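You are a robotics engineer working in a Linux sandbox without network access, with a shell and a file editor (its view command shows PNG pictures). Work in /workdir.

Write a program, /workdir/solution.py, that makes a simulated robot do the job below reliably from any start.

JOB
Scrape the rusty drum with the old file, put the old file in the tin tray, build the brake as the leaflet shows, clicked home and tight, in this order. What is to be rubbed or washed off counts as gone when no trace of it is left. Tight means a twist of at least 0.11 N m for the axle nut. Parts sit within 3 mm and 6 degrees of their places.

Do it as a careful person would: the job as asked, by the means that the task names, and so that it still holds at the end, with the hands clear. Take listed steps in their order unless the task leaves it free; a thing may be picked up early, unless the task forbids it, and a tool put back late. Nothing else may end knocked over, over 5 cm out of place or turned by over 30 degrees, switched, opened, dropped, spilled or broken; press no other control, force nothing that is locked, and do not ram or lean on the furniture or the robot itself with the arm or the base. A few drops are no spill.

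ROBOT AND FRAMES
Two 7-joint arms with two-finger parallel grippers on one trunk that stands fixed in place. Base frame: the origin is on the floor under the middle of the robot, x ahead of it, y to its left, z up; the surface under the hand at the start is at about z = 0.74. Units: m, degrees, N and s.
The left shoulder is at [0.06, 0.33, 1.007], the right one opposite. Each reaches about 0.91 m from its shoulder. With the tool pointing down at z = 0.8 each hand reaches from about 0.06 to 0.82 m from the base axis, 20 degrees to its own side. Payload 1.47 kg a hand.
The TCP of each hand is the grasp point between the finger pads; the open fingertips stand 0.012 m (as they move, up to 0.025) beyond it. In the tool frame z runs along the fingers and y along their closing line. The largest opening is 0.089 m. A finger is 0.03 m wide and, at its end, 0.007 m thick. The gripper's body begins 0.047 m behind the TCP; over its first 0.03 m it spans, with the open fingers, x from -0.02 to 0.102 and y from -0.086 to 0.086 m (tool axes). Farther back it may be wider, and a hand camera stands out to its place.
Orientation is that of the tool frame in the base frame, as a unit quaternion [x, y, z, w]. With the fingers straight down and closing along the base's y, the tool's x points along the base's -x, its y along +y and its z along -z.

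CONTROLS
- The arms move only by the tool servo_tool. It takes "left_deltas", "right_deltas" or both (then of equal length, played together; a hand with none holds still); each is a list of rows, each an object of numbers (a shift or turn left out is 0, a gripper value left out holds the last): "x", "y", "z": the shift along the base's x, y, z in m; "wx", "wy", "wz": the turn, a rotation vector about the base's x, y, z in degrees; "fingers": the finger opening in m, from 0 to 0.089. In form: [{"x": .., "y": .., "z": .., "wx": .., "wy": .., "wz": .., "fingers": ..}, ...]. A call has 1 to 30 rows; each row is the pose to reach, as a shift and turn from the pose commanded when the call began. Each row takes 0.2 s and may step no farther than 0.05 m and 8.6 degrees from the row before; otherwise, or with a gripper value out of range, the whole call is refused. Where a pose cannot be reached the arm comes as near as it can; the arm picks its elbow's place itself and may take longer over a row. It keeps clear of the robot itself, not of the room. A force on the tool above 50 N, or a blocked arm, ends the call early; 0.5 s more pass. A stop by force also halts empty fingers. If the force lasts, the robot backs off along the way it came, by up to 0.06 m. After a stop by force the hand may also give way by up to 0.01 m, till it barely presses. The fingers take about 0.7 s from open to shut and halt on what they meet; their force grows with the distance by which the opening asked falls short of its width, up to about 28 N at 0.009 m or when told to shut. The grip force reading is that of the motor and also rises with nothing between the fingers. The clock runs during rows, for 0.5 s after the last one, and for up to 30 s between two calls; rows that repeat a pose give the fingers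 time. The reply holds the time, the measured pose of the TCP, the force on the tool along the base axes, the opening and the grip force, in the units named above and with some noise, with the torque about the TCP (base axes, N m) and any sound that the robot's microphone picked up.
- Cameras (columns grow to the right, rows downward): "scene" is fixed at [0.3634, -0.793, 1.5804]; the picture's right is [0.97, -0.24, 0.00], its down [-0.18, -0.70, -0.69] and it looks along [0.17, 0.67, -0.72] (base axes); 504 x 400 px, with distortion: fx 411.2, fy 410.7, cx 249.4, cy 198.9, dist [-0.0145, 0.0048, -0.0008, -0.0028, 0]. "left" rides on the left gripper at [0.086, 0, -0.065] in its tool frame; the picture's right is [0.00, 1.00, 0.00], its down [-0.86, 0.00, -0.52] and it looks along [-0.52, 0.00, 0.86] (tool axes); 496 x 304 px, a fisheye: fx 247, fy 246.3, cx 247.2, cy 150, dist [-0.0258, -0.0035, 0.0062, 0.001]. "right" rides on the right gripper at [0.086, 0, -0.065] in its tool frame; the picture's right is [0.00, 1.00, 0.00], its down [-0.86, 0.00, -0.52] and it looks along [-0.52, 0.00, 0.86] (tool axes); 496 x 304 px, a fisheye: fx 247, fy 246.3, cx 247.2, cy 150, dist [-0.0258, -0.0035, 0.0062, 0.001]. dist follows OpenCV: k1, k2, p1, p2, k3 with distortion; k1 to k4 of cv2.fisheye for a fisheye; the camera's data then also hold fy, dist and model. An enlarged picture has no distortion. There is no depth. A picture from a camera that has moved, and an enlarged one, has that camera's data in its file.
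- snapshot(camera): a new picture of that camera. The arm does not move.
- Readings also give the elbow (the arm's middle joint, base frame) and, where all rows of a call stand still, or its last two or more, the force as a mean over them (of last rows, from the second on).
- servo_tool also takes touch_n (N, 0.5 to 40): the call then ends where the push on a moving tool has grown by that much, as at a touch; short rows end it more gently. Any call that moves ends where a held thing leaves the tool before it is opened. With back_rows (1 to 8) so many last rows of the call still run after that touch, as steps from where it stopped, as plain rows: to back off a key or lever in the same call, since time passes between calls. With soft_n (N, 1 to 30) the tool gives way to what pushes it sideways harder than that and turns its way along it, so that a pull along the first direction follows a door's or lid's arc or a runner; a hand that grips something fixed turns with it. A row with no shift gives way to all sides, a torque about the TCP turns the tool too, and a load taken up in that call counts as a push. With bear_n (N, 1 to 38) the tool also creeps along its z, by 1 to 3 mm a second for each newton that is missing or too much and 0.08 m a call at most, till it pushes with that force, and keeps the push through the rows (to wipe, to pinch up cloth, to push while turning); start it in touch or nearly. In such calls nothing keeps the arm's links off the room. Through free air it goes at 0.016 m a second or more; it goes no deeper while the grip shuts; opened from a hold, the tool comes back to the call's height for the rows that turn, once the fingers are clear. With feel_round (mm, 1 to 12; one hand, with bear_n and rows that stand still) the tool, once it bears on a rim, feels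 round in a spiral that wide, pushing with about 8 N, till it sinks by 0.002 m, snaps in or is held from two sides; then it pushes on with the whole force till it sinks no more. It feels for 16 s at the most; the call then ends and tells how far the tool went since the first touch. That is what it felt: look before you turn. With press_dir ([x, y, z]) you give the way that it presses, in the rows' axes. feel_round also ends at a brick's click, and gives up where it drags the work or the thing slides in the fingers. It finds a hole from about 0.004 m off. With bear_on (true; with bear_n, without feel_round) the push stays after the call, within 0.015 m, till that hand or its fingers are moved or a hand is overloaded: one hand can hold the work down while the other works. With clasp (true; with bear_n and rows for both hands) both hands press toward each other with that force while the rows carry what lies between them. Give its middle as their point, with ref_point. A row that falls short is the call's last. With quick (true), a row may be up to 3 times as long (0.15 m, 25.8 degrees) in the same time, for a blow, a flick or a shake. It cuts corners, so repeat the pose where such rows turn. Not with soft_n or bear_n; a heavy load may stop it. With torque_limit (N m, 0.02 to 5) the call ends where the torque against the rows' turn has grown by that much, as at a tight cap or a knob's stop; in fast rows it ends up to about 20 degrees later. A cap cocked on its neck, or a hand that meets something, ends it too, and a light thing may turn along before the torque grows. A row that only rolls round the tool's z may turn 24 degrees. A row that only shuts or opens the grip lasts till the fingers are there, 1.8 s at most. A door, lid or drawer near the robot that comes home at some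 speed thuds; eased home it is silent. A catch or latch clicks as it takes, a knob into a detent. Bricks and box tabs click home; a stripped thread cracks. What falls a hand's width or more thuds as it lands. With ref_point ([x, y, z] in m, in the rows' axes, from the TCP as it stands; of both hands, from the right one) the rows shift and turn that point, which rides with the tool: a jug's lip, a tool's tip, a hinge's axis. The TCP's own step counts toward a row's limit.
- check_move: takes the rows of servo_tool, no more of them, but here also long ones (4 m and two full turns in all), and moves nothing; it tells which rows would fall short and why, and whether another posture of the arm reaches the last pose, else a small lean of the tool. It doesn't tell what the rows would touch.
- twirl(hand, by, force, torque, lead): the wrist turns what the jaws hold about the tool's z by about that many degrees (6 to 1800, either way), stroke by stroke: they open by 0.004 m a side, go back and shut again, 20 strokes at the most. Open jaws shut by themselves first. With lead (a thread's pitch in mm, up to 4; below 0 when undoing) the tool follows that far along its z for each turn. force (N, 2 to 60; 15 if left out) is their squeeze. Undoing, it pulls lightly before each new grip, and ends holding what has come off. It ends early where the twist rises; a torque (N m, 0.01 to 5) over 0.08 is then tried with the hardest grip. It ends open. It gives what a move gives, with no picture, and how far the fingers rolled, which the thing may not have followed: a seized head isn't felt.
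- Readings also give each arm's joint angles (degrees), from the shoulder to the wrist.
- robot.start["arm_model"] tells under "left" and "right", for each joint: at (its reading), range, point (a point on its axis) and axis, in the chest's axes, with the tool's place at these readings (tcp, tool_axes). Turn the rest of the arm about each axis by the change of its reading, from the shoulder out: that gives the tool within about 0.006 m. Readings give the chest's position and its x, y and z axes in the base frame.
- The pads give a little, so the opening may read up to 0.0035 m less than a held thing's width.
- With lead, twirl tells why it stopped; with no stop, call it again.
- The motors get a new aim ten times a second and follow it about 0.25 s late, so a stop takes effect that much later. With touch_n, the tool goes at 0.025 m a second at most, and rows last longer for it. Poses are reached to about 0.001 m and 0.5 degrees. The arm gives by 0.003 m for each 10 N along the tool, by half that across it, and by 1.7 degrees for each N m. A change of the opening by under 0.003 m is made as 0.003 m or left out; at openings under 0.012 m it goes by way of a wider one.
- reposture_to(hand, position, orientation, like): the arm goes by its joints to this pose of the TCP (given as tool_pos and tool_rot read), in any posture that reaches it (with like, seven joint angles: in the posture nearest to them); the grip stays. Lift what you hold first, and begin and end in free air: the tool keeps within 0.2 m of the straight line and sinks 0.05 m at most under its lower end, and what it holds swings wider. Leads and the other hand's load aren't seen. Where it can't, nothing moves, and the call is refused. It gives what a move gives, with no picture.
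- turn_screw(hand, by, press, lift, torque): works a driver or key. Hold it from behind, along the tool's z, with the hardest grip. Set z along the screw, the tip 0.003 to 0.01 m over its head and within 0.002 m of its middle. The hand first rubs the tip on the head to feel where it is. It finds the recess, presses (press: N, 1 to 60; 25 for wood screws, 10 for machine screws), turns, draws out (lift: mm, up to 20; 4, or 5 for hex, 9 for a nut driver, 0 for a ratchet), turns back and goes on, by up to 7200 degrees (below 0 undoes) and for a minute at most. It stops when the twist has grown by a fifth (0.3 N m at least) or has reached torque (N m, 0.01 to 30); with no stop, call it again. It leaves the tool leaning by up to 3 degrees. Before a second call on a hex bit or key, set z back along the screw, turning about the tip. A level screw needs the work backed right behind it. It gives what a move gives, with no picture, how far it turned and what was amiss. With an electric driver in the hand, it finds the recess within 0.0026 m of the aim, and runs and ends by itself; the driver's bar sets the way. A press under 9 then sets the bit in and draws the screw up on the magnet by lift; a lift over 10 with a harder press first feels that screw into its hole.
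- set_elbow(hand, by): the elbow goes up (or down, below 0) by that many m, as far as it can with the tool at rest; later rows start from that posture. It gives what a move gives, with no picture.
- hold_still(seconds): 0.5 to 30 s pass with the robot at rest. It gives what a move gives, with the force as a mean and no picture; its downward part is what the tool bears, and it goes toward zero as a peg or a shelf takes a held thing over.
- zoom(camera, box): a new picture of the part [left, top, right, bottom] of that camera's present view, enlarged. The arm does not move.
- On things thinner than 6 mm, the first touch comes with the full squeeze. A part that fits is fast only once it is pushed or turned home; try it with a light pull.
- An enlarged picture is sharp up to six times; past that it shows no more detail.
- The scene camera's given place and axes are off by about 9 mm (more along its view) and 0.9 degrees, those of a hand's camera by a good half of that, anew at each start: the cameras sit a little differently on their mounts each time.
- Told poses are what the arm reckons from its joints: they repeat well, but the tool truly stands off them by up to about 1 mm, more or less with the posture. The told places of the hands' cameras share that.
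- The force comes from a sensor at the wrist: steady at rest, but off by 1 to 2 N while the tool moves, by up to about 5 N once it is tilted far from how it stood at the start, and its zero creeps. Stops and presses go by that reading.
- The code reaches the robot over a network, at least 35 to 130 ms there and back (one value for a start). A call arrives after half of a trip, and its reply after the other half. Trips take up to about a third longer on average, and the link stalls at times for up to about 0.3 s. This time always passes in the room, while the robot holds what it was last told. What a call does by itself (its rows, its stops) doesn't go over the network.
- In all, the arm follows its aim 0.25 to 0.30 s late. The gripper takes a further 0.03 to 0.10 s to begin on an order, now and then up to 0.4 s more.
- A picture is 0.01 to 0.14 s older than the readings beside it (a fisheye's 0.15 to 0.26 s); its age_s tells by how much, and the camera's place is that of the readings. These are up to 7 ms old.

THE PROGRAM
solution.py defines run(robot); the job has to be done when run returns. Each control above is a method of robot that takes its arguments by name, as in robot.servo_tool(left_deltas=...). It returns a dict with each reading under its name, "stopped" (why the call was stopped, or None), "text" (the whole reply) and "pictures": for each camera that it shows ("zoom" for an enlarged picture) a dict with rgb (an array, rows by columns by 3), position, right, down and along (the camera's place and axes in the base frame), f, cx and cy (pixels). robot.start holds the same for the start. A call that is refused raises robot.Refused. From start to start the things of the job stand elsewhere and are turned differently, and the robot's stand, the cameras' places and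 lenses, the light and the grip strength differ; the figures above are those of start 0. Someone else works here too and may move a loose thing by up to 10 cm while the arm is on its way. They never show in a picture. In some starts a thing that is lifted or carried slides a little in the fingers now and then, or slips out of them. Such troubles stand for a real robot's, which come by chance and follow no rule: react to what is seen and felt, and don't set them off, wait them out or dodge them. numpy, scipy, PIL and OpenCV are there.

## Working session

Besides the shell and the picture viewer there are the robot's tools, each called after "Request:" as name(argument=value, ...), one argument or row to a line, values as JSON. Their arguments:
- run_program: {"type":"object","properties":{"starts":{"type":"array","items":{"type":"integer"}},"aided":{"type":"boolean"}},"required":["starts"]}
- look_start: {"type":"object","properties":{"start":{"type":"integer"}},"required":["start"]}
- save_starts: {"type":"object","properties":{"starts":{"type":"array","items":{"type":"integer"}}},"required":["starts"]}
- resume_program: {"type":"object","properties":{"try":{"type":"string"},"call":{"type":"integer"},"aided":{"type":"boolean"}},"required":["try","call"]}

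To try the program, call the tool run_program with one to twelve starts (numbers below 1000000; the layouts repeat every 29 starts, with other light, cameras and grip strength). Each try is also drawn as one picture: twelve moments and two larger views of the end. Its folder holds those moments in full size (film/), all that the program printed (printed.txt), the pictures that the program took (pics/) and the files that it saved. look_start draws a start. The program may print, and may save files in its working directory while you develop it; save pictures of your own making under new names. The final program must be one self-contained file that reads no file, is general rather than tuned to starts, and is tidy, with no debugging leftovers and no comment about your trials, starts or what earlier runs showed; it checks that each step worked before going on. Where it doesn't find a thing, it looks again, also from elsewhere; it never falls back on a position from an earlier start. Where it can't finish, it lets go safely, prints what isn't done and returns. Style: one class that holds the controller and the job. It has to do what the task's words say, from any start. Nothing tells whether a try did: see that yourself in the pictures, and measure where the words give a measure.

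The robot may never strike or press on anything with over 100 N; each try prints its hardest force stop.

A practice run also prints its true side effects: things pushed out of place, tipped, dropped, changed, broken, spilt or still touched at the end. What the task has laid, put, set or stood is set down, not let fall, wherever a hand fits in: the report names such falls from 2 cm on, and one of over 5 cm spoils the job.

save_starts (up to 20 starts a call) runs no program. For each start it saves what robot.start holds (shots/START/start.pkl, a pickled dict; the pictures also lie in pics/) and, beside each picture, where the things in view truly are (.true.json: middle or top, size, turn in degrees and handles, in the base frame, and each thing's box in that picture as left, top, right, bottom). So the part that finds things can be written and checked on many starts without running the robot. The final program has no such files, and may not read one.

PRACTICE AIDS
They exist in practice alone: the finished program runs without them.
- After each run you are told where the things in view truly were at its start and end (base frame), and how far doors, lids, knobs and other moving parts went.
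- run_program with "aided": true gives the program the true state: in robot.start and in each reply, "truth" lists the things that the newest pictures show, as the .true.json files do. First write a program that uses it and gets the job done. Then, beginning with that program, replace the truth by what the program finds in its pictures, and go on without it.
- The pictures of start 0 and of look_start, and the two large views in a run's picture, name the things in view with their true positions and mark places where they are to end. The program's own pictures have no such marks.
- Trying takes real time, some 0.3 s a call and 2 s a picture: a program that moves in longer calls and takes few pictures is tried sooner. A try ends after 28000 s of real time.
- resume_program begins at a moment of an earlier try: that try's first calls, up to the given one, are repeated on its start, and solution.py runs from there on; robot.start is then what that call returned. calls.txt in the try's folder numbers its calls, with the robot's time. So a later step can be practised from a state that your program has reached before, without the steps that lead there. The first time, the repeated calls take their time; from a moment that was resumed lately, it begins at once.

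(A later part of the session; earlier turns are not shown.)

```bash
cd /workdir && cat src/00_head.py src/50_robot.py src/90_run.py
```

```text
"""Scrape the rusty drum, put the file in the tin tray and build the drum brake.

Lengths are in mm and angles in degrees; a pose is a 4 x 4 matrix.
"""

from contextlib import suppress
from functools import cache, partial
from itertools import islice

import cv2
import numpy as np
from scipy.ndimage import median_filter
from scipy.optimize import least_squares
from scipy.spatial import KDTree
from scipy.spatial.transform import Rotation


class Trouble(Exception):
    """A step did not work."""


class Surprise(Trouble):
    """Things are not as they were thought to be."""


class BrakeJob:
    """Controller for both arms, and the job."""

    def __init__(self, robot):
        self.robot, self.state = robot, robot.start
        self.troubles = Trouble, robot.Refused, ValueError
        chest = frame(self.state["chest axes"][2], self.state["chest axes"][0],
                      1000 * np.array(self.state["chest position"]))
        self.arm = {hand: make_arm(robot.start["arm_model"][hand], chest) for hand in ("left", "right")}
        self.lens = {hand: robot.start["pictures"][hand] for hand in self.arm}
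        self.mount = dict.fromkeys(self.arm, MOUNT)
        self.load = dict.fromkeys(self.arm)
        self.shapes = make_shapes()
        self.grasps = cache(lambda kind: make_grasps(kind, self.shapes[kind]))
        self.bias = {hand: np.zeros(3) for hand in self.arm}
        self.aim = {hand: self.tool(hand) for hand in self.arm}
        self.things, self.plate, self.board, self.table = [], None, None, 740.0
        self.clicks, self.rusty, self.perches, self.blocked = 0, list(SECTORS), [], []

    # ------------------------------------------------------------ readings

    def tool(self, hand):
        pose = shift(1000 * np.array(self.state[hand + "_tool_pos"]) + self.bias[hand])
        pose[:3, :3] = Rotation.from_quat(self.state[hand + "_tool_rot"]).as_matrix()
        return pose

    def width(self, hand):
        return 1000 * self.state[hand + "_grip_width"]

    def force(self, hand):
        return np.array(self.state[hand + "_contact_force"])

    def joints(self, hand):
        return np.array(self.state[hand + "_joint angles"])

    def call(self, control, **arguments):
        """Runs a control that gives readings; tells why it stopped, if it did."""
        self.state = getattr(self.robot, control)(**arguments)
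        stopped, sounds = self.state["stopped"], self.state["text"].partition("heard:")[2].partition("\n")[0]
        self.clicks += "snap" in sounds or "click" in sounds
        if stopped and "left the tool" in stopped:
            raise Surprise("a thing slipped out of the fingers")
        return stopped

    def rest(self, seconds=0.5):
        self.call("hold_still", seconds=seconds)

    # ------------------------------------------------------------ moving

    def follow(self, paths, opening=None, **options):
        """Plays a list of poses for each hand in paths, going on from the poses last aimed at."""
        length = max(map(len, paths.values()))
        for first in range(0, length, 30):
            rows = {}
            for hand, path in paths.items():
                aim, rows[hand + "_deltas"] = self.aim[hand], []
                for pose in path[first:first + 30]:
                    row = dict(zip(("x", "y", "z", "wx", "wy", "wz"),
                                   np.r_[(pose - aim)[:3, 3] / 1000, twist(aim, pose)].tolist()))
                    rows[hand + "_deltas"].append(row if opening is None else dict(row, fingers=opening / 1000))
                    self.aim[hand] = pose
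            stopped = self.call("servo_tool", **rows, **options)
            if stopped or "bear_n" in options:
                self.aim.update({hand: self.tool(hand) for hand in paths})
            if stopped:
                return stopped
        return None

    def move(self, hand, goal, step=45, opening=None, **options):
        """Straight move of a free hand, measured from where it truly stands."""
        self.aim[hand] = self.tool(hand)
        return self.follow({hand: between(self.aim[hand], goal, step) + [goal]}, opening, **options)

    def align(self, hand, goal, step=30):
        """Straight move that is repeated till the hand stands exactly."""
        for _ in range(3):
            if self.move(hand, goal, step, **({"touch_n": 12} if step < 10 else {})):
                raise Surprise("the hand met something on its way")
            if norm((self.tool(hand) - goal)[:3, 3]) < 0.3 and norm(twist(self.tool(hand), goal)) < 0.3:
                return

    def rise(self, hand, height, step=20, way=Z, **options):
        return self.follow({hand: between(self.aim[hand], shift(height * way) @ self.aim[hand], step)}, **options)

    def fingers(self, hand, opening):
        return self.follow({hand: [self.aim[hand]]}, opening)

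    def sink(self, hand):
        """The way to aim so as to push straight down: it leans toward the shoulder, since the arm gives away from it."""
        return unit(0.23 * unit((self.arm[hand]["shoulder"] - self.tool(hand)[:3, 3]) * [1, 1, 0]) - Z)

    def press(self, hand, force, seconds=1.6, upright=False, **options):
        """Pushes down with this force; what has far to sink is pushed upright."""
        return self.follow({hand: [self.aim[hand]] * round(seconds / 0.2)}, bear_n=force,
                           press_dir=(-Z if upright else self.sink(hand)).tolist(), **options)

    def unload(self, hand, free):
        """Gives way till the hand feels what it felt in free air."""
        for _ in range(3):
            if norm(push := self.force(hand) - free) < 2:
                return
            self.follow({hand: [shift(push * [0.12, 0.12, 0] - 0.33 * push[2] * self.sink(hand)) @ self.aim[hand]] * 3})

    def ground(self, points):
        """Height of the table, or of the parts board, under each point."""
        height = np.full(points.shape[:-1], self.table)
        if self.board is not None:
            height[(np.abs(apply(inv(self.board), points)[..., :2]) < BOARD[:2] / 2).all(-1)] += BOARD[2]
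        return height

    def skin(self, thing):
        """Surface points of a thing."""
        return apply(thing["pose"], self.shapes[thing["kind"]]["skin"])

    def obstacles(self, *but):
        """Surface points of all that is known to stand about."""
        for hand, thing in self.load.items():
            if thing is not None:
                thing["pose"] = self.tool(hand) @ thing["held"]
        return np.vstack([self.skin(thing) for thing in self.things if not any(thing is other for other in but)])

    def surroundings(self, hand):
        """All that this hand and its load have to keep clear of."""
        other = OTHER[hand]
        return np.vstack([self.obstacles(self.load[hand]), apply(self.tool(other), hand_frame(round(self.width(other))))])

    def room(self, tool, boxes, points, limit=16, grace=0):
        """Free distance round boxes that ride with the tool."""
        corners = apply(tool, corners_of(boxes))
        points = points[points[:, 2] > corners[:, 2].min() - limit]
        return min((corners[:, 2] - self.ground(corners)).min() + grace,
                   box_distance(boxes, apply(inv(tool), points), limit))

    def above(self, tool, boxes):
        """Height of the boxes' lowest corner over the table."""
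        return apply(tool, corners_of(boxes))[:, 2].min() - self.table

    def burden(self, hand):
        """The hand's load as boxes."""
        thing = self.load[hand]
        if thing is None:
            return np.zeros((0, 2, 3))
        skin = apply(thing["held"], self.shapes[thing["kind"]]["skin"])
        slices = np.array_split(skin[np.argsort(skin[:, np.ptp(skin, axis=0).argmax()])], 6)
        return np.array([[piece.min(0), piece.max(0)] for piece in slices])

    def bulk(self, hand):
        """The hand and its load as boxes."""
        return np.concatenate([hand_boxes(round(self.width(hand))), self.burden(hand)])

    def effort(self, hand, tools):
        """How awkward poses are for the arm: more so if it has failed to get to a like one, and infinite if twice."""
        fails = sum((np.einsum("...ij,ij", tools[..., :3, :3], pose[:3, :3]) > 1 + 2 * np.cos(np.radians(40)))
                    & (norm(tools[..., :3, 3] - pose[:3, 3]) < 50) for one, pose in self.blocked if one == hand)
        return strain(self.arm[hand], tools) + np.where(fails > 1, np.inf, 6 * fails)

    def easiest(self, hand, paths, costs, boxes, points, margin=1.2):
        """Those of the paths (rows of tool poses) that are free and in reach, as (cost, index), the easiest first."""
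        arm, paths = self.arm[hand], np.array(paths)
        costs = costs + self.effort(hand, paths).max(1)
        costs[(np.abs(np.diff(wrist_turn(arm, paths))) > 150).any(1)] = np.inf
        for i in np.argsort(costs)[:np.isfinite(costs).sum()]:
            if all(self.room(tool, boxes, points, margin + 1) > margin for tool in paths[i]) \
                    and all(posture(arm, tool) is not None for tool in paths[i]):
                yield costs[i], i

    def choose(self, what, *arguments):
        """Index of the easiest path."""
        for _, index in self.easiest(*arguments):
            return index
        raise Trouble("there is no way to " + what)

    def raised(self, hand, pose, level, free):
        """A pose at least this high, with a free way to the given one, and its joint angles."""
        rise, inward = max(level - pose[2, 3], 0), unit((self.arm[hand]["shoulder"] - pose[:3, 3]) * [1, 1, 0])
        back = pose[:3, 2] * [1, 1, 0] * rise / min(pose[2, 2], -0.5)
        for aside in (0 * X, 25 * inward, back, 50 * inward, 90 * inward, -50 * inward, -100 * inward)[:7 if rise else 1]:
            above = shift(aside + rise * Z) @ pose
            if (joints := posture(self.arm[hand], above, 6)) is not None and free(between(pose, above, 8)):
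                return above, joints
        return None, None

    def swing(self, hand, pose, joints):
        """Goes by the joints to a pose, in about this posture."""
        stopped = self.call("reposture_to", hand=hand, position=((pose[:3, 3] - self.bias[hand]) / 1000).tolist(),
                            orientation=Rotation.from_matrix(pose[:3, :3]).as_quat().tolist(), like=joints.tolist())
        self.aim[hand] = self.tool(hand)
        if stopped:
            raise Surprise("the hand was stopped on its way")

    def travel(self, hand, goal, detour=True):
        """Takes the hand to the goal: straight up, by its joints through free air, and straight down."""
        arm, start, boxes, points = self.arm[hand], self.tool(hand), self.bulk(hand), self.surroundings(hand)
        tight = min(self.room(pose, boxes, points) for pose in (start, goal))
        tight -= max(1, tight / 3)

        def free(poses):
            return all(self.room(pose, boxes, points) > tight for pose in poses)

        def airy(pose):
            return self.room(pose, boxes, points, MARGIN + 1) > MARGIN and self.above(pose, boxes) > HEADROOM - 5

        if norm(twist(start, goal)) < 12 and norm((goal - start)[:2, 3]) < 15 and free(between(start, goal, 8, 3)):
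            return self.align(hand, goal, 45)
        for tight, level in grid(np.unique([tight, min(tight, 0.7)])[::-1], self.table + LEVELS):
            up, begin = (start, self.joints(hand)) if start[2, 3] >= level else self.raised(hand, start, level, free)
            down, end = self.raised(hand, goal, level, free)
            if up is None or down is None:
                continue
            steps = np.linspace(begin, end, 3 + int(np.abs(end - begin) @ [4, 4, 2, 3, 2, 2, 1] / 6))
            if not all(airy(forward(arm, joints)[0]) for joints in steps):
                continue
            if up is not start and self.move(hand, up):
                raise Surprise("the hand was stopped as it rose")
            try:
                for joints in halts(arm, begin, end)[:-1]:
                    self.swing(hand, forward(arm, joints)[0], joints)
                self.swing(hand, down, end)
            except self.robot.Refused:
                start = self.tool(hand)
                continue
            if level > goal[2, 3] and self.move(hand, goal, 30):
                raise Surprise("the hand was stopped as it came down")
            return None
        if not detour:
            self.blocked.append((hand, goal))
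            raise Trouble("there is no free way for the " + hand + " hand")
        self.park(hand)
        return self.travel(hand, goal, False)

    def park(self, hand):
        side = np.sign(self.arm[hand]["shoulder"][1])
        home = placed(downward(20 * side), self.arm[hand]["shoulder"] + (280, 150 * side, 60))
        if norm((self.tool(hand) - home)[:3, 3]) > 20:
            self.travel(hand, home, False)

    # ------------------------------------------------------------ looking

    def picture(self, hand, centre, radius):
        """An enlarged view, from where the hand stands, of the ball with this centre and radius."""
        self.rest()
        lens, tool = self.lens[hand], self.tool(hand)
        ray = apply(inv(tool @ self.mount[hand]), centre)
        middle = np.radians(angle(ray, Z)) * lens["f"] * unit(ray[:2]) + (lens["cx"], lens["cy"])
        half = np.clip(lens["f"] * np.arctan(radius / norm(ray)), 30, 140)
        middle = np.clip(middle, half, np.array(lens["rgb"].shape[1::-1]) - half)
        shot = self.robot.zoom(camera=hand, box=np.r_[middle - half, middle + half].tolist())["pictures"]["zoom"]
        return dict(rgb=shot["rgb"], pose=tool @ self.mount[hand], f=shot["f"], c=np.array([shot["cx"], shot["cy"]]),
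                    tool=tool, fingers=hand_boxes(round(self.width(hand)))[:8], hand=hand)

    def viewpoints(self, hand, centre, distance, radius, count, apart, side, clear):
        """Hand poses from which the camera sees a place from about this side, so many degrees apart.

        The line of sight to a small place stays this clear of higher things.
        """
        arm, points, boxes = self.arm[hand], self.surroundings(hand), self.bulk(hand)
        spot = MOUNT[:3, 3] + distance * turn(-np.clip(55 * radius / distance, 17, 30) * Y)[:3, 2]
        outward = heading(centre - arm["shoulder"])
        tools = np.array([placed(downward(outward + yaw, pitch, roll), centre) @ shift(-spot) for yaw, pitch, roll
                          in grid(np.arange(-135, 136, 45), (-12, 2, 17, 32, 47, 60), (-22, 0, 22))])
        eyes = unit(tools[:, :3] @ MOUNT[:, 3] - centre)
        cost = 0.5 * self.effort(hand, tools) + (angle(eyes, side) / (0.8 * apart)) ** 2
        if radius < 90:
            aside = points[(points[:, 2] > centre[2] + 25) & (norm(points - centre) < distance)] - centre
            gaps = np.array([norm(np.cross(aside, eye)).min(initial=18) for eye in eyes])
            cost += np.where(gaps < clear, np.inf, 2 * (18 - gaps))
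        chosen, last = [], self.tool(hand)
        while len(chosen) < count:
            order = cost + np.array([norm(twist(last, tool)) for tool in tools]) / 250
            for i in np.argsort(order)[:np.isfinite(order).sum()]:
                if self.above(tools[i], boxes) > HEADROOM and self.room(tools[i], boxes, points, MARGIN + 4) > MARGIN + 3 \
                        and posture(arm, tools[i]) is not None:
                    break
                cost[i] = np.inf
            else:
                break
            chosen.append(last := tools[i])
            alike = np.maximum(1 - angle(eyes, eyes[i]) / apart, 0)
            cost += np.where(alike > 0.7, np.inf, 12 * alike ** 2)
        return chosen

    def views(self, centre, radius, count=2, apart=48, hand=None, side=Z):
        """Views of the ball with this centre and radius, by the given hand or else by the nearer one."""
        eye = centre + side * [400, 400, 0]
        hand = hand or min(self.arm, key=lambda one: norm(self.arm[one]["shoulder"] - eye) + 60 * (one == "right"))
        self.park(OTHER[hand])
        if radius > 90 and self.load[hand] is None and self.width(hand) < WIDE - 3:
            self.fingers(hand, WIDE)
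        found, distance = [], np.interp(radius, (70, 115, 250), (165, 250, 440))
        distance = max(distance, 2 * self.burden(hand)[..., 2].max(initial=0))
        for farther, clear in (1, 9), (1.3, 9), (1.7, 9), (1, 0), (1.3, 0), (1.6, 0), (2, 0):
            if len(tools := self.viewpoints(hand, centre, farther * distance, radius, count, apart, side, clear)) == count:
                break
        for tool in tools:
            self.travel(hand, tool)
            found.append(self.picture(hand, centre, radius))
        return found

    def screened(self, views, thing):
        """The views, each knowing which other things may hide this one."""
        centre, radius = self.ball(thing)
        screens = [(self.shapes[other["kind"]], other["pose"]) for other in self.things
                   if other["kind"] != "board" and not any(other is one for one in (thing, *self.load.values()))
                   and norm(self.ball(other)[0] - centre) < self.ball(other)[1] + radius + 30]
        loads = {hand: self.burden(hand)[:0 if load is thing else None] for hand, load in self.load.items()}
        return [dict(view, screens=screens, fingers=np.concatenate([view["fingers"], loads[view["hand"]]])) for view in views]

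    def ball(self, thing):
        """Centre and radius of a ball round the thing."""
        shape = self.shapes[thing["kind"]]
        return apply(thing["pose"], shape["middle"]), shape["size"]

    def glance(self, hand, thing, limits, axes=np.eye(4), span=3, swings=(0, 0, 0)):
        """One look at a thing from where the hand stands: its pose and support, which is None if too little shows.

        It is sought within the span, and within the swings about the axes;
        limits tell how far off it is likely to be along and about these axes.
        """
        shape, pose, (centre, radius) = self.shapes[thing["kind"]], thing["pose"], self.ball(thing)
        (view,) = self.screened([self.picture(hand, centre, min(radius, 100) + 9 + span)], thing)
        shown = showing(shape, pose, view)
        if len(shown) < 20:
            return pose, None
        slack = max(1, span / 9)
        spans = [span if limit >= 1 else round(limit) for limit in limits[:3]]
        shifts = grid(*(np.unique(spaced(-each, each, slack)) for each in spans)) @ axes[:3, :3].T
        spins = grid(*(np.unique(spaced(-swing, swing, 150 / radius)) for swing in swings)) @ axes[:3, :3].T
        start = search(shape, [turn(spin, axes[:3, 3]) @ pose for spin in spins], shifts, [view], slack, 1, shown)[0]
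        axes = placed(axes, centre)
        step = settle(lambda s: [(view, carried(nudged(axes, s) @ inv(axes) @ pose, shown))],
                      np.r_[apply(inv(axes) @ start, shape["middle"]), twist(pose, start) @ axes[:3, :3]], limits,
                      (2, 1.3, 0.9, 0.6, 0.35, 0.2))
        pose = nudged(axes, step) @ inv(axes) @ pose
        return pose, support(view, carried(pose, shown)).mean()


def run(robot):
    BrakeJob(robot).do_job()
```

```bash
cd /workdir && cat src/58_grasping.py src/60_handling.py
```

```text
    # ------------------------------------------------------------ choosing grasps

    def way_out(self, tool, boxes, points):
        """How a hand gets free from this pose, for each mm of height: straight up, or else back along its fingers."""
        for way in (Z, tool[:3, 2] / tool[2, 2]):
            if all(self.room(shift(height * way) @ tool, boxes, points, 1) > 0.8 for height in (0.6, 8, 20, 40)):
                return way
        return None

    def options(self, hand, kind, pose, points, taking=False):
        """For a part to be put at this pose, or taken from it: each grasp's least cost, and a function that works one out."""
        arm, grasps = self.arm[hand], self.grasps(kind)
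        tools = (pose @ grasps["spins"])[None] @ grasps["tool"][:, None]
        points = points[norm(points - pose[:3, 3]) < 330]
        wide = opened(grasps["width"], 9 if taking else 5)
        boxes = hand_boxes(wide)
        corners = corners_of(boxes).T + (fingertip(grasps["width"]) - fingertip(wide)) * Z[:, None]
        tips = (tools[..., :3, :3] @ corners[:, :8] + tools[..., :3, 3:]).swapaxes(-1, -2)
        gaps = np.minimum((tips[..., 2] - self.ground(tips)).min(-1),
                          (tools[..., 2, :3] @ corners).min(-1) + tools[..., 2, 3] - self.table)
        costs = np.where((gaps > 0.3) & (angle(tools[..., :3, 2], -Z) < 66),
                         self.effort(hand, tools) + np.maximum(1.3 - gaps, 0), np.inf)

        @cache
        def work_out(index):
            best = np.inf, None
            for spin in np.argsort(costs[index]):
                tool, cost = tools[index, spin], costs[index, spin]
                if cost >= best[0]:
                    break
                room = self.room(tool, boxes, points, 4, 3)
                cost += 0.12 * max(4 - room, 0) ** 2
                if room < 0.8 or cost >= best[0] or (way := self.way_out(tool, boxes, points)) is None:
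                    continue
                cost += 0 if way is Z else 6 if taking else np.inf
                if cost < best[0] and np.isfinite(strain(arm, shift(25 * way) @ tool)) and posture(arm, tool) is not None:
                    best = cost, tool
            return best

        return costs.min(1), work_out

    def fittings(self, hand, kind, pose, points):
        """The options for a part at its place in the brake."""
        bound, work_out = self.options(hand, kind, pose, points)
        return np.where(self.grasps(kind)["final"], bound, np.inf), work_out

    def cheapest(self, kind, *ends, patience=600):
        """The grasp that suits all these options best: cost, grip and a tool pose for each."""
        own = self.grasps(kind)["cost"]
        least, best = own + sum(bound for bound, _ in ends), (np.inf, None, None)
        for index in np.argsort(least)[:patience]:
            if least[index] >= best[0] - 0.05:
                break
            cost, tools = own[index], []
            for _, work_out in ends:
                if cost < best[0]:
                    more, tool = work_out(index)
                    cost, tools = cost + more, tools + [tool]
            if cost < best[0]:
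                best = cost, self.grasps(kind)["tool"][index], tools
        return best

    # ------------------------------------------------------------ handling parts
    # A grip is the tool's pose in a thing's axes; a load's "held" is its pose in the tool's axes.

    def span(self, thing):
        """Lowest and highest level of a thing."""
        heights = self.skin(thing)[:, 2]
        return heights.min(), heights.max()

    def holds(self, hand):
        grasps = self.grasps(self.load[hand]["kind"])
        return max(grasps["least"] - 5.5, 1.2) < self.width(hand) < grasps["width"] + 2.5

    def check_hold(self, hand):
        if not self.holds(hand):
            raise Surprise("the " + self.load[hand]["kind"] + " is not held")

    def reach(self, hand, tool):
        """Goes the last bit to a grasp, minding touches, and backs off if the fingers meet something early."""
        start = self.tool(hand)
        self.move(hand, tool, touch_n=4)
        if norm((self.tool(hand) - tool)[:3, 3]) > 3.5:
            self.blocked.append((hand, tool))
            self.move(hand, start)
            raise Surprise("the fingers met something")

    def close_on(self, hand, thing, grip, tool):
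        """Shuts the fingers on a thing that was planned to be taken with this grip and tool pose."""
        self.fingers(hand, 0)
        thing["held"] = shift(apply(inv(self.tool(hand)), tool[:3, 3]) * [1, 0, 1]) @ inv(grip)
        self.load[hand] = thing

    def let_go(self, hand, spare=5):
        thing, self.load[hand] = self.load[hand], None
        thing["pose"] = self.tool(hand) @ thing["held"]
        self.fingers(hand, opened(self.grasps(thing["kind"])["width"], spare))

    def take(self, hand, thing, grip, tool, spare=9):
        """Shuts the hand on a thing with this grip, after a last look from just above; gives the force felt in free air."""
        width = self.grasps(thing["kind"])["width"]
        height = max(18, self.span(thing)[1] + 8 - apply(tool, corners_of(hand_boxes(width)[:1]))[:, 2].min())
        way = self.way_out(tool, hand_boxes(opened(width, spare)), self.obstacles(thing))
        way = thing["way"] = Z if way is None else way
        self.park(OTHER[hand])
        self.fingers(hand, opened(width, spare))
        self.travel(hand, shift(height * way) @ tool)
        pose, borne = self.glance(hand, thing, (2, 2, 0.3, 0.01, 0.01, 2))
        if borne is not None and borne < 0.5:
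            self.forget(thing)
            raise Surprise("the " + thing["kind"] + " is not where it was")
        tool, thing["pose"] = placed(tool, apply(pose @ inv(thing["pose"]), tool[:3, 3])), pose
        self.align(hand, shift(height * way) @ tool)
        free = self.force(hand)
        self.reach(hand, tool)
        self.close_on(hand, thing, grip, tool)
        return free

    def lift(self, hand):
        self.rise(hand, 30, 15, self.load[hand]["way"], touch_n=10)
        self.check_hold(hand)

    def check_load(self, hand):
        """Looks how the load truly sits between the fingers: about as it was taken, or slid down, or swung."""
        thing, tool, best = self.load[hand], self.tool(hand), 0.45
        thing["pose"], twisted = tool @ thing["held"], 6 * (thing["kind"] == "shoe")
        down = tool[:3, 1] * tool[2, 1] - Z + 0.01 * tool[:3, 2]
        axes = frame(down, np.cross(tool[:3, 1], down), tool[:3, 3])
        for span, swings, limits, margin, enough in (
                (3, (0, 0, 0), (1.5, 0.8, 1, 0.5, 4, 0.5), 0.03, 0.8), (8, (0, 0, 0), (0.4, 0.8, 6, 0.5, 4, 0.5), 0.05, 0.55),
                (12, (0, 20, twisted), (8, 0.8, 8, 0.5 + twisted / 2, 15, 0.5 + twisted), 0.1, 0)):
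            self.check_hold(hand)
            pose, borne = self.glance(hand, thing, limits, axes, span, swings)
            if borne is None:
                return
            if borne > best + margin:
                thing["held"] = inv(self.tool(hand)) @ pose
            if (best := max(best, borne)) > enough:
                return

    def set_down(self, hand, release, rest):
        """Lets the load go at this pose, or where it first touches, and looks how it came to rest."""
        thing = self.load[hand]
        self.travel(hand, lifted(release @ inv(thing["held"]), 25))
        self.check_load(hand)
        self.move(hand, lifted(release @ inv(thing["held"]), 8))
        self.move(hand, lifted(release @ inv(thing["held"]), -8), touch_n=2)
        self.let_go(hand, 9)
        self.rise(hand, 45)
        thing.update(pose=rest, doubtful=False)
        self.find_again(thing, 12)

    def stages(self, thing, *hands):
        """Ways to set a part down within reach of these hands: cost, pose at which it is let go, pose in which it comes to rest."""
        tilt, kind = angle(thing["pose"][:3, 2], Z), thing["kind"]
        ways = [(0, 0, 0)]
        if kind == "spring":
            ways = [(12, max(tilt, 90), max(tilt, 90))] + [(13, 30, 90), (14, 0, 90)] * int(tilt < 60)
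        elif tilt > 45 and kind == "shoe":
            ways += [(12, 90, 90)]
        elif tilt > 45 and kind != "file":
            ways = [(0, 0, 0), (0.6, 20, 0), (0.6, -20, 0), (7, 90, 90), (7.5, 105, 90), (12, tilt, tilt)]
            ways += [(1.5, 40, 0), (1.5, -40, 0)] * (kind in ("bearing", "retainer", "nut"))
            ways += [(3, 54, 0), (3, -54, 0)] * (kind in ("bearing", "nut"))
        spots = self.plate[:3, 3] + grid(np.arange(-230, 151, 10), np.arange(-60, 481, 10), [0])
        spots[:, 2] = self.ground(spots)
        spots = spots[norm((spots - self.plate[:3, 3])[:, :2]) > 150]
        shoulders, others = [self.arm[hand]["shoulder"] for hand in hands], KDTree(self.obstacles(thing)[::2, :2])
        awkward = np.max([((norm((spots - shoulder)[:, :2]) - 510) / 90) ** 2 for shoulder in shoulders], 0)
        inward = heading(shoulders[0] - spots.mean(0))
        for cost, release, rest in ways:
            for yaw, spin in grid(np.arange(0, 360, 45) if kind in LONG else (0, 60, -60), (0, 30) if kind == "nut" else [0]):
                poses = [turn((inward + yaw) * Z) @ turn(a * Y) @ turn(spin * Z) for a in (release, rest)]
                skins = [apply(pose, self.shapes[kind]["skin"]) for pose in poses]
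                bases = [np.r_[skin[:, :2].mean(0), skin[:, 2].min()] for skin in skins]
                footprint = np.unique(np.round((skins[1] - bases[1])[:, :2] / 8), axis=0) * 8
                free = others.query(spots[:, None, :2] + footprint, distance_upper_bound=60)[0].min(1).clip(1, 60)
                rating = np.where(free > 11, awkward + 60 / free, np.inf)
                if np.isfinite(rating.min()):
                    yield (cost + 0.3 * rating.min(),
                           *(shift(spots[rating.argmin()] - base) @ pose for base, pose in zip(bases, poses)))

    def put_aside(self, hand):
        """Sets the load down on a free spot."""
        thing = self.load[hand]
        grasps, points = self.grasps(thing["kind"]), self.obstacles(thing)
        ways = [(cost + 4 * drop, lifted(release @ spin, drop), rest) for cost, release, rest in self.stages(thing, hand)
                for spin in grasps["spins"] for drop in (0, 4, 10)]
        paths = [[lifted(release @ inv(thing["held"]), height) for height in (3, 30)] for _, release, _ in ways]
        best = self.choose("set the " + thing["kind"] + " down", hand, paths, np.array([way[0] for way in ways]),
                           hand_boxes(opened(grasps["width"])), points)
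        self.set_down(hand, *ways[best][1:])

    def rough_pinches(self, thing):
        """Ways to get a part between the fingers just anyhow, as (cost, hand, tool pose, width), the easiest first."""
        skin, (centre, _) = self.skin(thing), self.ball(thing)
        end, found = skin[norm((skin - centre)[:, :2]).argmax()] - centre, []
        level = max(skin[:, 2].min() + 1.5, skin[:, 2].max() - 22)
        for along, yaw, pitch in grid((0, 0.7, -0.7), np.arange(0, 360, 15), (-20, 0, 20, 35, 50, 58, 66)):
            tips = placed(downward(yaw, pitch), np.r_[(centre + along * end)[:2], level]) @ shift(15 * np.sign(pitch) * X)
            x, y, z = apply(inv(tips), skin).T
            held = y[(np.abs(x) < 14.5) & (z < -0.5) & (z > -40)]
            if len(held) > 5 and (width := np.ptp(held)) < 70:
                tool = tips @ shift(0, held.min() + width / 2, -fingertip(width))
                found += [(self.effort(hand, tool) + width / 8 + 4 * abs(along) + abs(pitch) / 30, hand, tool, width)
                          for hand in self.arm]
        return sorted((option for option in found if np.isfinite(option[0])), key=lambda option: option[0])

    def drag_paths(self, thing, shunned):
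        """The best shifts that give a part more room, bring it within easy reach and take it away from a place."""
        skin, (centre, _), points = self.skin(thing), self.ball(thing), self.obstacles(thing)
        others = KDTree(points[np.abs(points[:, 2] - skin[:, 2].min() - 36) < 35, :2])

        def rating(path):
            gaps = [others.query(skin[::3, :2] + k * path[:2])[0].min() for k in np.linspace(0, 1, 12)]
            stretch = min(abs(norm((centre + path - arm["shoulder"])[:2]) - 490) for arm in self.arm.values())
            level = np.ptp(self.ground(skin + path)) == 0 and apply(inv(self.plate), centre + path)[0] > BENCH[0, 0] + 50
            return (stretch / 130) ** 2 + 60 / (gaps[-1] + 1) - norm(centre + path - shunned) / 25 \
                + 30 * (min(gaps) < min(gaps[0] - 1, 4)) + 60 * (not level)

        return sorted((length * compass(bearing) for length, bearing in grid((30, 50, 80), np.arange(0, 360, 20))), key=rating)[:10]

    def drag(self, thing, shunned):
        """Pinches a part just anyhow and draws it to a better place; tells whether there was a way to do so."""
        points, paths = self.obstacles(thing), self.drag_paths(thing, shunned)
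        for _, hand, tool, width in self.rough_pinches(thing):
            boxes = hand_boxes(round(opened(width)))
            way = self.way_out(tool, boxes, np.vstack([points, self.skin(thing)]))
            for path in paths if way is not None else ():
                if all(self.room(shift(k * path) @ tool, boxes, points, 1) > 0.8 for k in (0.15, 0.3, 0.6, 1)) \
                        and all(posture(self.arm[hand], shift(more) @ tool) is not None for more in (0 * Z, 30 * way, path)):
                    self.park(OTHER[hand])
                    self.fingers(hand, opened(width))
                    self.travel(hand, shift(25 * way) @ tool)
                    self.reach(hand, tool)
                    self.fingers(hand, 0)
                    self.move(hand, shift(path + 2 * Z) @ tool, 10, touch_n=8)
                    thing["pose"] = shift((self.tool(hand) - tool)[:3, 3] * [1, 1, 0]) @ thing["pose"]
                    self.fingers(hand, opened(width))
                    self.rise(hand, 30, way=way, touch_n=8)
                    self.find_again(thing, 14)
                    return True
        return False

    def make_room(self, thing):
        """Draws a part that has no proper grasp to a better place, or else a neighbour out of its way."""
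        centre = self.ball(thing)[0]
        near = sorted(((norm(self.skin(other) - centre).min() * (other is not thing), other) for other in self.things
                       if other["kind"] in STOCK and not other.get("fixed")), key=lambda pair: pair[0])
        if not any(self.drag(other, centre) for distance, other in near if distance < 130):
            raise Trouble("the " + thing["kind"] + " cannot be reached")

    def meeting(self, grips):
        """Where in the air a part is best passed between hands that hold it with these grips."""
        left, right = grips["left"][:3, 2], grips["right"][:3, 2]
        across = unit(right - left) if norm(right - left) > 0.1 else grips["left"][:3, 0]
        own = inv(frame(across, left + right + 0.01 * grips["left"][:3, 0]))
        poses = np.array([shift(x, y, self.table + 230) @ turn(yaw * Z) @ turn(tilt * Y) @ frame(Y, -Z) @ own
                          for x, y, yaw, tilt in grid(self.plate[0, 3] + [-170, -130], (-60, 0, 60), (-40, -20, 0, 20, 40),
                                                      np.arange(-180, 180, 20))])
        cost = sum(self.effort(hand, poses @ grip) for hand, grip in grips.items())
        for i in np.argsort(cost)[:12]:
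            if np.isfinite(cost[i]) and all(posture(self.arm[hand], drawn_back(poses[i] @ grip, back)) is not None
                                            for hand, grip in grips.items() for back in (0, 130)):
                return cost[i], poses[i]
        return np.inf, None

    def ranked(self, kind, end, count=60):
        """The best grasps under these options, as (cost, grip, tool pose)."""
        grasps, (bound, work_out), found = self.grasps(kind), end, []
        for index in np.argsort(grasps["cost"] + bound)[:min(6 * count, np.isfinite(bound).sum())]:
            cost, tool = work_out(index)
            if tool is not None:
                found.append((cost + grasps["cost"][index], grasps["tool"][index], tool))
        return sorted(found, key=lambda option: option[0])[:count]

    def passing(self, kind, giver, gives, takes):
        """The cheapest pair of ranked grasps that lets the giver pass a part to the other hand, and where."""
        wide, best = opened(self.grasps(kind)["width"]), (np.inf, None, None, None)
        for give, take in sorted(((g, t) for g in gives for t in takes), key=lambda pair: pair[0][0] + pair[1][0]):
            cost = give[0] + take[0]
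            if cost + 2.5 > best[0]:
                break
            if all(hands_apart(drawn_back(give[1], one), wide, drawn_back(take[1], other), wide) > 4
                   for one, other in ((0, 0), (0, 20), (20, 0), (0, 50), (50, 0))):
                more, pose = self.meeting({giver: give[1], OTHER[giver]: take[1]})
                if cost + more < best[0]:
                    best = cost + more, give, take, pose
        return best

    def hand_over(self, giver, grip, pose):
        """Passes the giver's load, held at this pose, to the other hand, which takes it with this grip."""
        taker, thing, tool = OTHER[giver], self.load[giver], pose @ grip
        wide = opened(self.grasps(thing["kind"])["width"])
        self.travel(giver, pose @ inv(thing["held"]))
        self.check_load(giver)
        self.align(giver, pose @ inv(thing["held"]))
        self.fingers(taker, wide)
        self.travel(taker, drawn_back(tool, 130))
        self.check_hold(giver)
        self.align(taker, drawn_back(tool, 40))
        self.reach(taker, tool)
        self.load[giver] = None
        self.close_on(taker, thing, grip, tool)
        self.fingers(giver, wide)
        self.follow({giver: between(self.aim[giver], drawn_back(self.aim[giver], 110), 20)})
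        self.park(giver)
        self.check_hold(taker)

    def plans(self, thing, goal):
        """Ways to get a part to its goal: cost, the first hand, its grip and tool pose, and what comes then."""
        kind, points, best = thing["kind"], self.obstacles(thing), np.inf
        takes = {hand: self.options(hand, kind, thing["pose"], points, True) for hand in self.arm}
        puts = {hand: self.fittings(hand, kind, goal, points) for hand in self.arm}
        hands = [hand for hand in self.arm if np.isfinite(takes[hand][0]).any()]
        last = min(self.arm, key=lambda hand: puts[hand][0].min() + 2 * (hand not in hands))
        for hand in hands if not thing.get("doubtful") else ():
            cost, grip, tools = self.cheapest(kind, takes[hand], puts[hand])
            if grip is not None:
                best = min(best, cost)
                yield cost, hand, grip, tools[0], dict(place=tools[1] @ inv(grip))
        for extra, release, rest, hand in sorted(((*stage, hand) for hand in hands for stage in self.stages(thing, hand, last)),
                                                 key=lambda stage: stage[0]):
            if extra + 3.5 > best:
                break
            cost, grip, tools = self.cheapest(kind, takes[hand], self.options(hand, kind, release, points))
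            if grip is not None and 0.3 * cost + extra + 3 < best:
                after = min(self.cheapest(kind, self.options(then, kind, rest, points, True), puts[then])[0] for then in self.arm)
                best = min(best, cost := 0.3 * cost + extra + 1.5 + min(after, 25))
                yield cost, hand, grip, tools[0], dict(release=tools[1] @ inv(grip), rest=rest)
        for hand in hands if best > 9 and self.shapes[kind]["size"] > 18 else ():
            cost, give, take, pose = self.passing(kind, hand, self.ranked(kind, takes[hand]), self.ranked(kind, puts[OTHER[hand]]))
            if pose is not None:
                yield cost + 2, hand, *give[1:], dict(meeting=pose, grip=take[1], place=take[2] @ inv(take[1]))

    def fetch(self, kind, goal):
        """Gets a loose part into a hand with a grip that suits the goal; gives the hand and the part's pose there."""
        for _ in range(9):
            loose = [thing for thing in self.all(kind) if not thing.get("fixed")]
            astray = [thing for thing in loose if norm((self.ball(thing)[0] - goal[:3, 3])[:2]) < 170
                      and self.span(thing)[1] > self.plate[2, 3]]
            plans = [(thing, *plan) for thing in astray or loose for plan in self.plans(thing, goal)]
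            if not plans:
                self.find_again(thing := (astray or loose)[0], 12)
                if not any(self.plans(thing, goal)):
                    self.make_room(thing)
                continue
            thing, _, hand, grip, tool, then = min(plans, key=lambda plan: plan[1])
            self.take(hand, thing, grip, tool)
            self.lift(hand)
            if "release" in then:
                self.set_down(hand, **then)
                continue
            if "meeting" in then:
                self.hand_over(hand, then["grip"], then["meeting"])
                hand = OTHER[hand]
            return hand, then["place"]
        raise Trouble("the " + kind + " could not be taken the right way")
```

```bash
cd /workdir && cat src/70_brake.py
```

```text
    # ------------------------------------------------------------ building the brake

    def ease(self, hand, tool, free, enough):
        """Works a round part down to this tool pose by twisting it to and fro, for as long as it sinks."""
        last = np.inf
        while enough < (short := (self.tool(hand) - tool)[2, 3]) < last - 1:
            start, last = placed(tool, self.tool(hand)[:3, 3]), short
            twists = [turn(a * Z, apply(start, self.load[hand]["held"][:3, 3])) @ start for a in (4, -4) * 6 + (0,)]
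            self.follow({hand: between(self.aim[hand], start) + twists}, bear_n=7, press_dir=[0, 0, -1])
            self.unload(hand, free)

    def approach(self, hand, goal, height):
        """Lowers the load toward its place till it touches; gives the tool's pose at the place and the force in free air."""
        thing = self.load[hand]
        off = (self.tool(hand) @ thing["held"] - goal)[:3, 3]
        if norm(off[:2]) > 3 or off[2] > height - 5:
            self.travel(hand, lifted(goal @ inv(thing["held"]), height + 8))
            self.check_load(hand)
            self.align(hand, lifted(goal @ inv(thing["held"]), height))
        self.rest()
        tool, free = goal @ inv(thing["held"]), self.force(hand)
        self.move(hand, lifted(tool, -3), touch_n=3)
        return tool, free

    def seat(self, hand, goal, height):
        """Brings the load down onto its place from this height, presses it and lets go; tells whether it went in."""
        thing, clicks = self.load[hand], self.clicks
        (tool, free), enough = self.approach(hand, goal, height), 3 if thing["kind"] in SNAPS else 1.8

        def short():
            return (self.tool(hand) - tool)[2, 3]

        for radius in (0, 2, 3.5):
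            if radius and short() > enough:
                self.press(hand, 10, 0.4, short() > 8, feel_round=radius)
            if thing["kind"] in ROUND:
                self.ease(hand, tool, free, enough)
            if not radius:
                self.press(hand, 6, upright=short() > 8)
        seated = -4 < short() < enough and norm((self.tool(hand) - tool)[:2, 3]) < 6
        if seated and thing["kind"] in SNAPS:
            self.press(hand, 14)
        pressed = self.clicks
        self.unload(hand, free)
        if not seated and not self.move(hand, lifted(self.tool(hand), height + 10 - short()), 15, touch_n=10):
            return False
        self.let_go(hand)
        self.rise(hand, max(height, 30) + 10)
        if not seated:
            raise Surprise("the " + thing["kind"] + " is stuck on its way")
        thing.update(pose=goal, doubtful=False, snapped=thing["kind"] in SNAPS and clicks + 1 == pressed == self.clicks)
        return True

    def put_finger(self, thing, point):
        """Sets shut fingertips on a point of a thing; gives the hand and the force that it felt in free air."""
        points, options = self.obstacles(thing), []
        for hand, arm in self.arm.items():
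            outward, angles = heading(point - arm["shoulder"]), grid(np.arange(-21, 22, 7), np.arange(-150, 151, 15))
            tools = np.array([placed(turn(tilt * compass(outward - 90)) @ downward(outward + yaw), point)
                              @ shift(0, 0, -fingertip(0)) for tilt, yaw in angles])
            paths, costs = np.stack([lifted(tools, 30), tools], 1), np.abs(angles[:, 0]) / 4 + 10 * np.abs(tools[:, 2, 0])
            options += [(cost, hand, tools[i]) for cost, i in islice(self.easiest(hand, paths, costs, hand_boxes(0), points), 1)]
        if not options:
            raise Trouble("the " + thing["kind"] + " cannot be reached")
        _, hand, tool = min(options, key=lambda option: option[0])
        self.park(OTHER[hand])
        self.fingers(hand, 0)
        self.travel(hand, lifted(tool, 10))
        self.align(hand, lifted(tool, 10))
        free = self.force(hand)
        self.move(hand, lifted(tool, -3), touch_n=3)
        return hand, free

    def poke(self, thing, goal):
        """Pushes on a part with the fingertips, harder and harder; tells whether that made it snap."""
        top = apply(goal, self.shapes[thing["kind"]]["skin"])[:, 2].max()
        hand, free = self.put_finger(thing, np.r_[goal[:2, 3], top + 1.4])
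        clicks = self.clicks
        for force in (8, 20, 30):
            if self.clicks == clicks:
                self.press(hand, force)
        if self.clicks == clicks:
            self.follow({hand: [shift(depth * self.sink(hand)) @ self.aim[hand] for depth in range(1, 7)]}, touch_n=10)
            self.rest()
        pressed = self.clicks
        self.unload(hand, free)
        self.rise(hand, 20)
        return clicks + 1 == pressed == self.clicks

    def retake(self, thing):
        """Shuts a hand on a part where it sits in the brake, without pushing it; gives the hand and the force in free air."""
        kind, points = thing["kind"], self.obstacles(thing)
        hand, _, grip, tools = min(((hand, *self.cheapest(kind, self.fittings(hand, kind, thing["pose"], points)))
                                    for hand in self.arm), key=lambda option: option[1])
        if grip is None:
            raise Trouble("the " + kind + " cannot be taken where it sits")
        free = self.take(hand, thing, grip, tools[0], 5)
        self.check_hold(hand)
        self.unload(hand, free)
        return hand, free

    def tug(self, thing):
        """Pulls lightly at a part; gives the hand that it came away with, or None if it is fast."""
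        hand, free = self.retake(thing)
        clicks = self.clicks
        for _ in range(10):
            self.follow({hand: [shift(-0.5 * self.sink(hand)) @ self.aim[hand]] * 3})
            if (free - self.force(hand))[2] > 3.5 and self.clicks == clicks:
                self.unload(hand, free)
                self.let_go(hand)
                self.rise(hand, 40)
                return None
        return hand

    def turn_over(self, hand, goal):
        """Sets the tugged retainer back and fetches it the other way up; gives the hand and its pose at the goal."""
        thing = self.load[hand]
        self.move(hand, shift(5 * self.sink(hand)) @ self.tool(hand), touch_n=3)
        self.let_go(hand)
        self.rise(hand, 40)
        thing.update(pose=lifted(goal, -1) @ turn(180 * X), doubtful=True)
        return self.fetch("retainer", goal)

    def sits(self, thing, goal):
        """Whether a part, as last seen, lies at this goal."""
        middle, spins = self.shapes[thing["kind"]]["middle"], self.grasps(thing["kind"])["spins"]
        return norm(self.ball(thing)[0] - apply(goal, middle)) < 3.5 \
            and min(norm(twist(goal @ spin, thing["pose"])) for spin in spins) < 13

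    def inspect(self, hand, thing):
        """Looks how a part lies that this hand has just let go."""
        pose, borne = self.glance(hand, thing, (1, 1, 1, 1, 1, 1))
        if borne is None or borne > 0.45:
            thing["pose"] = pose
        else:
            self.find_again(thing, 15, 0.55)

    def put_in(self, hand, goal, height):
        """Seats the hand's load and looks how it lies there, unless it was heard to snap."""
        thing = self.load[hand]
        if not any(self.seat(hand, goal, height) for _ in range(2)):
            raise Surprise("the " + thing["kind"] + " does not go in")
        if not thing["snapped"]:
            self.inspect(hand, thing)
        return thing

    def mount_part(self, kind, place, height):
        """Brings a part to its place, unless one has dropped into it, and makes sure that it is home."""
        goal = self.plate @ place
        self.perches = [(kind, lifted(goal, above)) for above in range(0, height + 1, 22)]
        ready = [thing for thing in self.all(kind) if not thing.get("fixed") and not thing.get("doubtful") and self.sits(thing, goal)]
        thing = ready[0] if ready else self.put_in(*self.fetch(kind, goal), height)
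        for _ in range(4):
            if not self.sits(thing, goal):
                break
            if kind not in SNAPS or thing.get("snapped") or self.poke(thing, goal) or not (hand := self.tug(thing)):
                thing.update(pose=goal, fixed=True)
                return
            if kind == "retainer":
                thing = self.put_in(*self.turn_over(hand, goal), height)
            else:
                self.lift(hand)
                self.put_in(hand, min(goal @ self.grasps(kind)["spins"], key=lambda pose: norm(twist(pose, thing["pose"]))), height)
        thing["doubtful"] = True
        self.find_again(thing, 15, 0.55)
        raise Surprise("the " + kind + " is not home")

    def mount_nut(self, place, height):
        """Sets the nut on the thread, unless it is on it already, and turns it till it is tight."""
        (nut,), goal = self.all("nut"), self.plate @ place
        self.perches = [("nut", lifted(goal, above)) for above in (0, 14)]
        off = (nut["pose"] - goal)[:3, 3]
        if norm(off[:2]) < 2.5 and -4 < off[2] < 20 and angle(nut["pose"][:3, 2], Z) < 12:
            nut["pose"] = frame(Z, nut["pose"][:3, 0], nut["pose"][:3, 3])
            hand, _ = self.retake(nut)
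        else:
            hand, spun = self.fetch("nut", goal)
            self.approach(hand, spun, height)
        self.press(hand, 5)
        self.load[hand], nut["pose"] = None, goal
        level, lowest, tight = self.tool(hand)[2, 3] - 2, goal[2, 3] - 3 + fingertip(19), False
        for _ in range(10):
            stopped = self.call("twirl", hand=hand, by=600, force=15, torque=TIGHT, lead=THREAD) or ""
            self.aim[hand], level = self.tool(hand), min(level, self.tool(hand)[2, 3]) - 4 * (self.width(hand) < 25)
            tight = "torque" in stopped and self.width(hand) > 25
            self.fingers(hand, 31)
            if tight or self.tool(hand)[2, 3] < lowest - 2:
                break
            self.align(hand, frame(-Z, self.aim[hand][:3, 0], np.r_[goal[:2, 3], max(level, lowest)]))
        self.rise(hand, 40)
        self.inspect(hand, nut)
        if not tight or norm((nut["pose"] - goal)[:3, 3]) > 3.5:
            raise Surprise("the nut is not tight in its place")
        nut.update(pose=goal, fixed=True)

    def recover(self):
        """Empties the hands after a surprise, but for the file, and looks at everything anew."""
        self.rest(1)
        for hand, thing in self.load.items():
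            self.aim[hand] = self.tool(hand)
            if thing is not None and not self.holds(hand):
                self.load[hand] = None
                self.forget(thing)
            if self.load[hand] is None:
                self.fingers(hand, opened(self.width(hand)))
            if self.above(self.aim[hand], self.bulk(hand)) < 120:
                self.rise(hand, 50)
        for hand, thing in self.load.items():
            if thing is not None and (hand, thing["kind"]) != ("right", "file"):
                self.park(OTHER[hand])
                self.put_aside(hand)
        self.survey()

    def attempt(self, step, *arguments):
        """Does a step; when it goes wrong, looks at everything anew and tries again."""
        self.blocked = []
        for tries in range(9):
            try:
                if tries:
                    self.recover()
                return step(*arguments)
            except self.troubles as trouble:
                print("Looking again:", trouble)
        raise Trouble("it went wrong too often")

    def do_job(self):
        """Does the steps in their order; where one cannot be done, lets go and tells what is left."""
        steps = [("finding the things", self.survey), ("scraping the drum", self.scrape_drum),
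                 ("putting the file in the tray", self.stow_file), ("turning the drum over", self.turn_drum)]
        special = dict(drum=self.mount_drum, nut=self.mount_nut)
        steps += [("fitting the " + kind, special.get(kind, partial(self.mount_part, kind)), *more) for kind, *more in STEPS]
        try:
            self.find_plate()
            while steps:
                self.attempt(*steps[0][1:])
                steps.pop(0)
            print("Done.")
        except self.troubles as trouble:
            print("Stopped, because", trouble)
            print("Not done:", ", ".join(step[0] for step in steps))
        for hand in sorted(self.arm, key=lambda hand: self.load[hand] is None):
            with suppress(*self.troubles):
                if self.load[hand] is not None:
                    self.put_aside(hand)
            with suppress(*self.troubles):
                self.park(hand)
```

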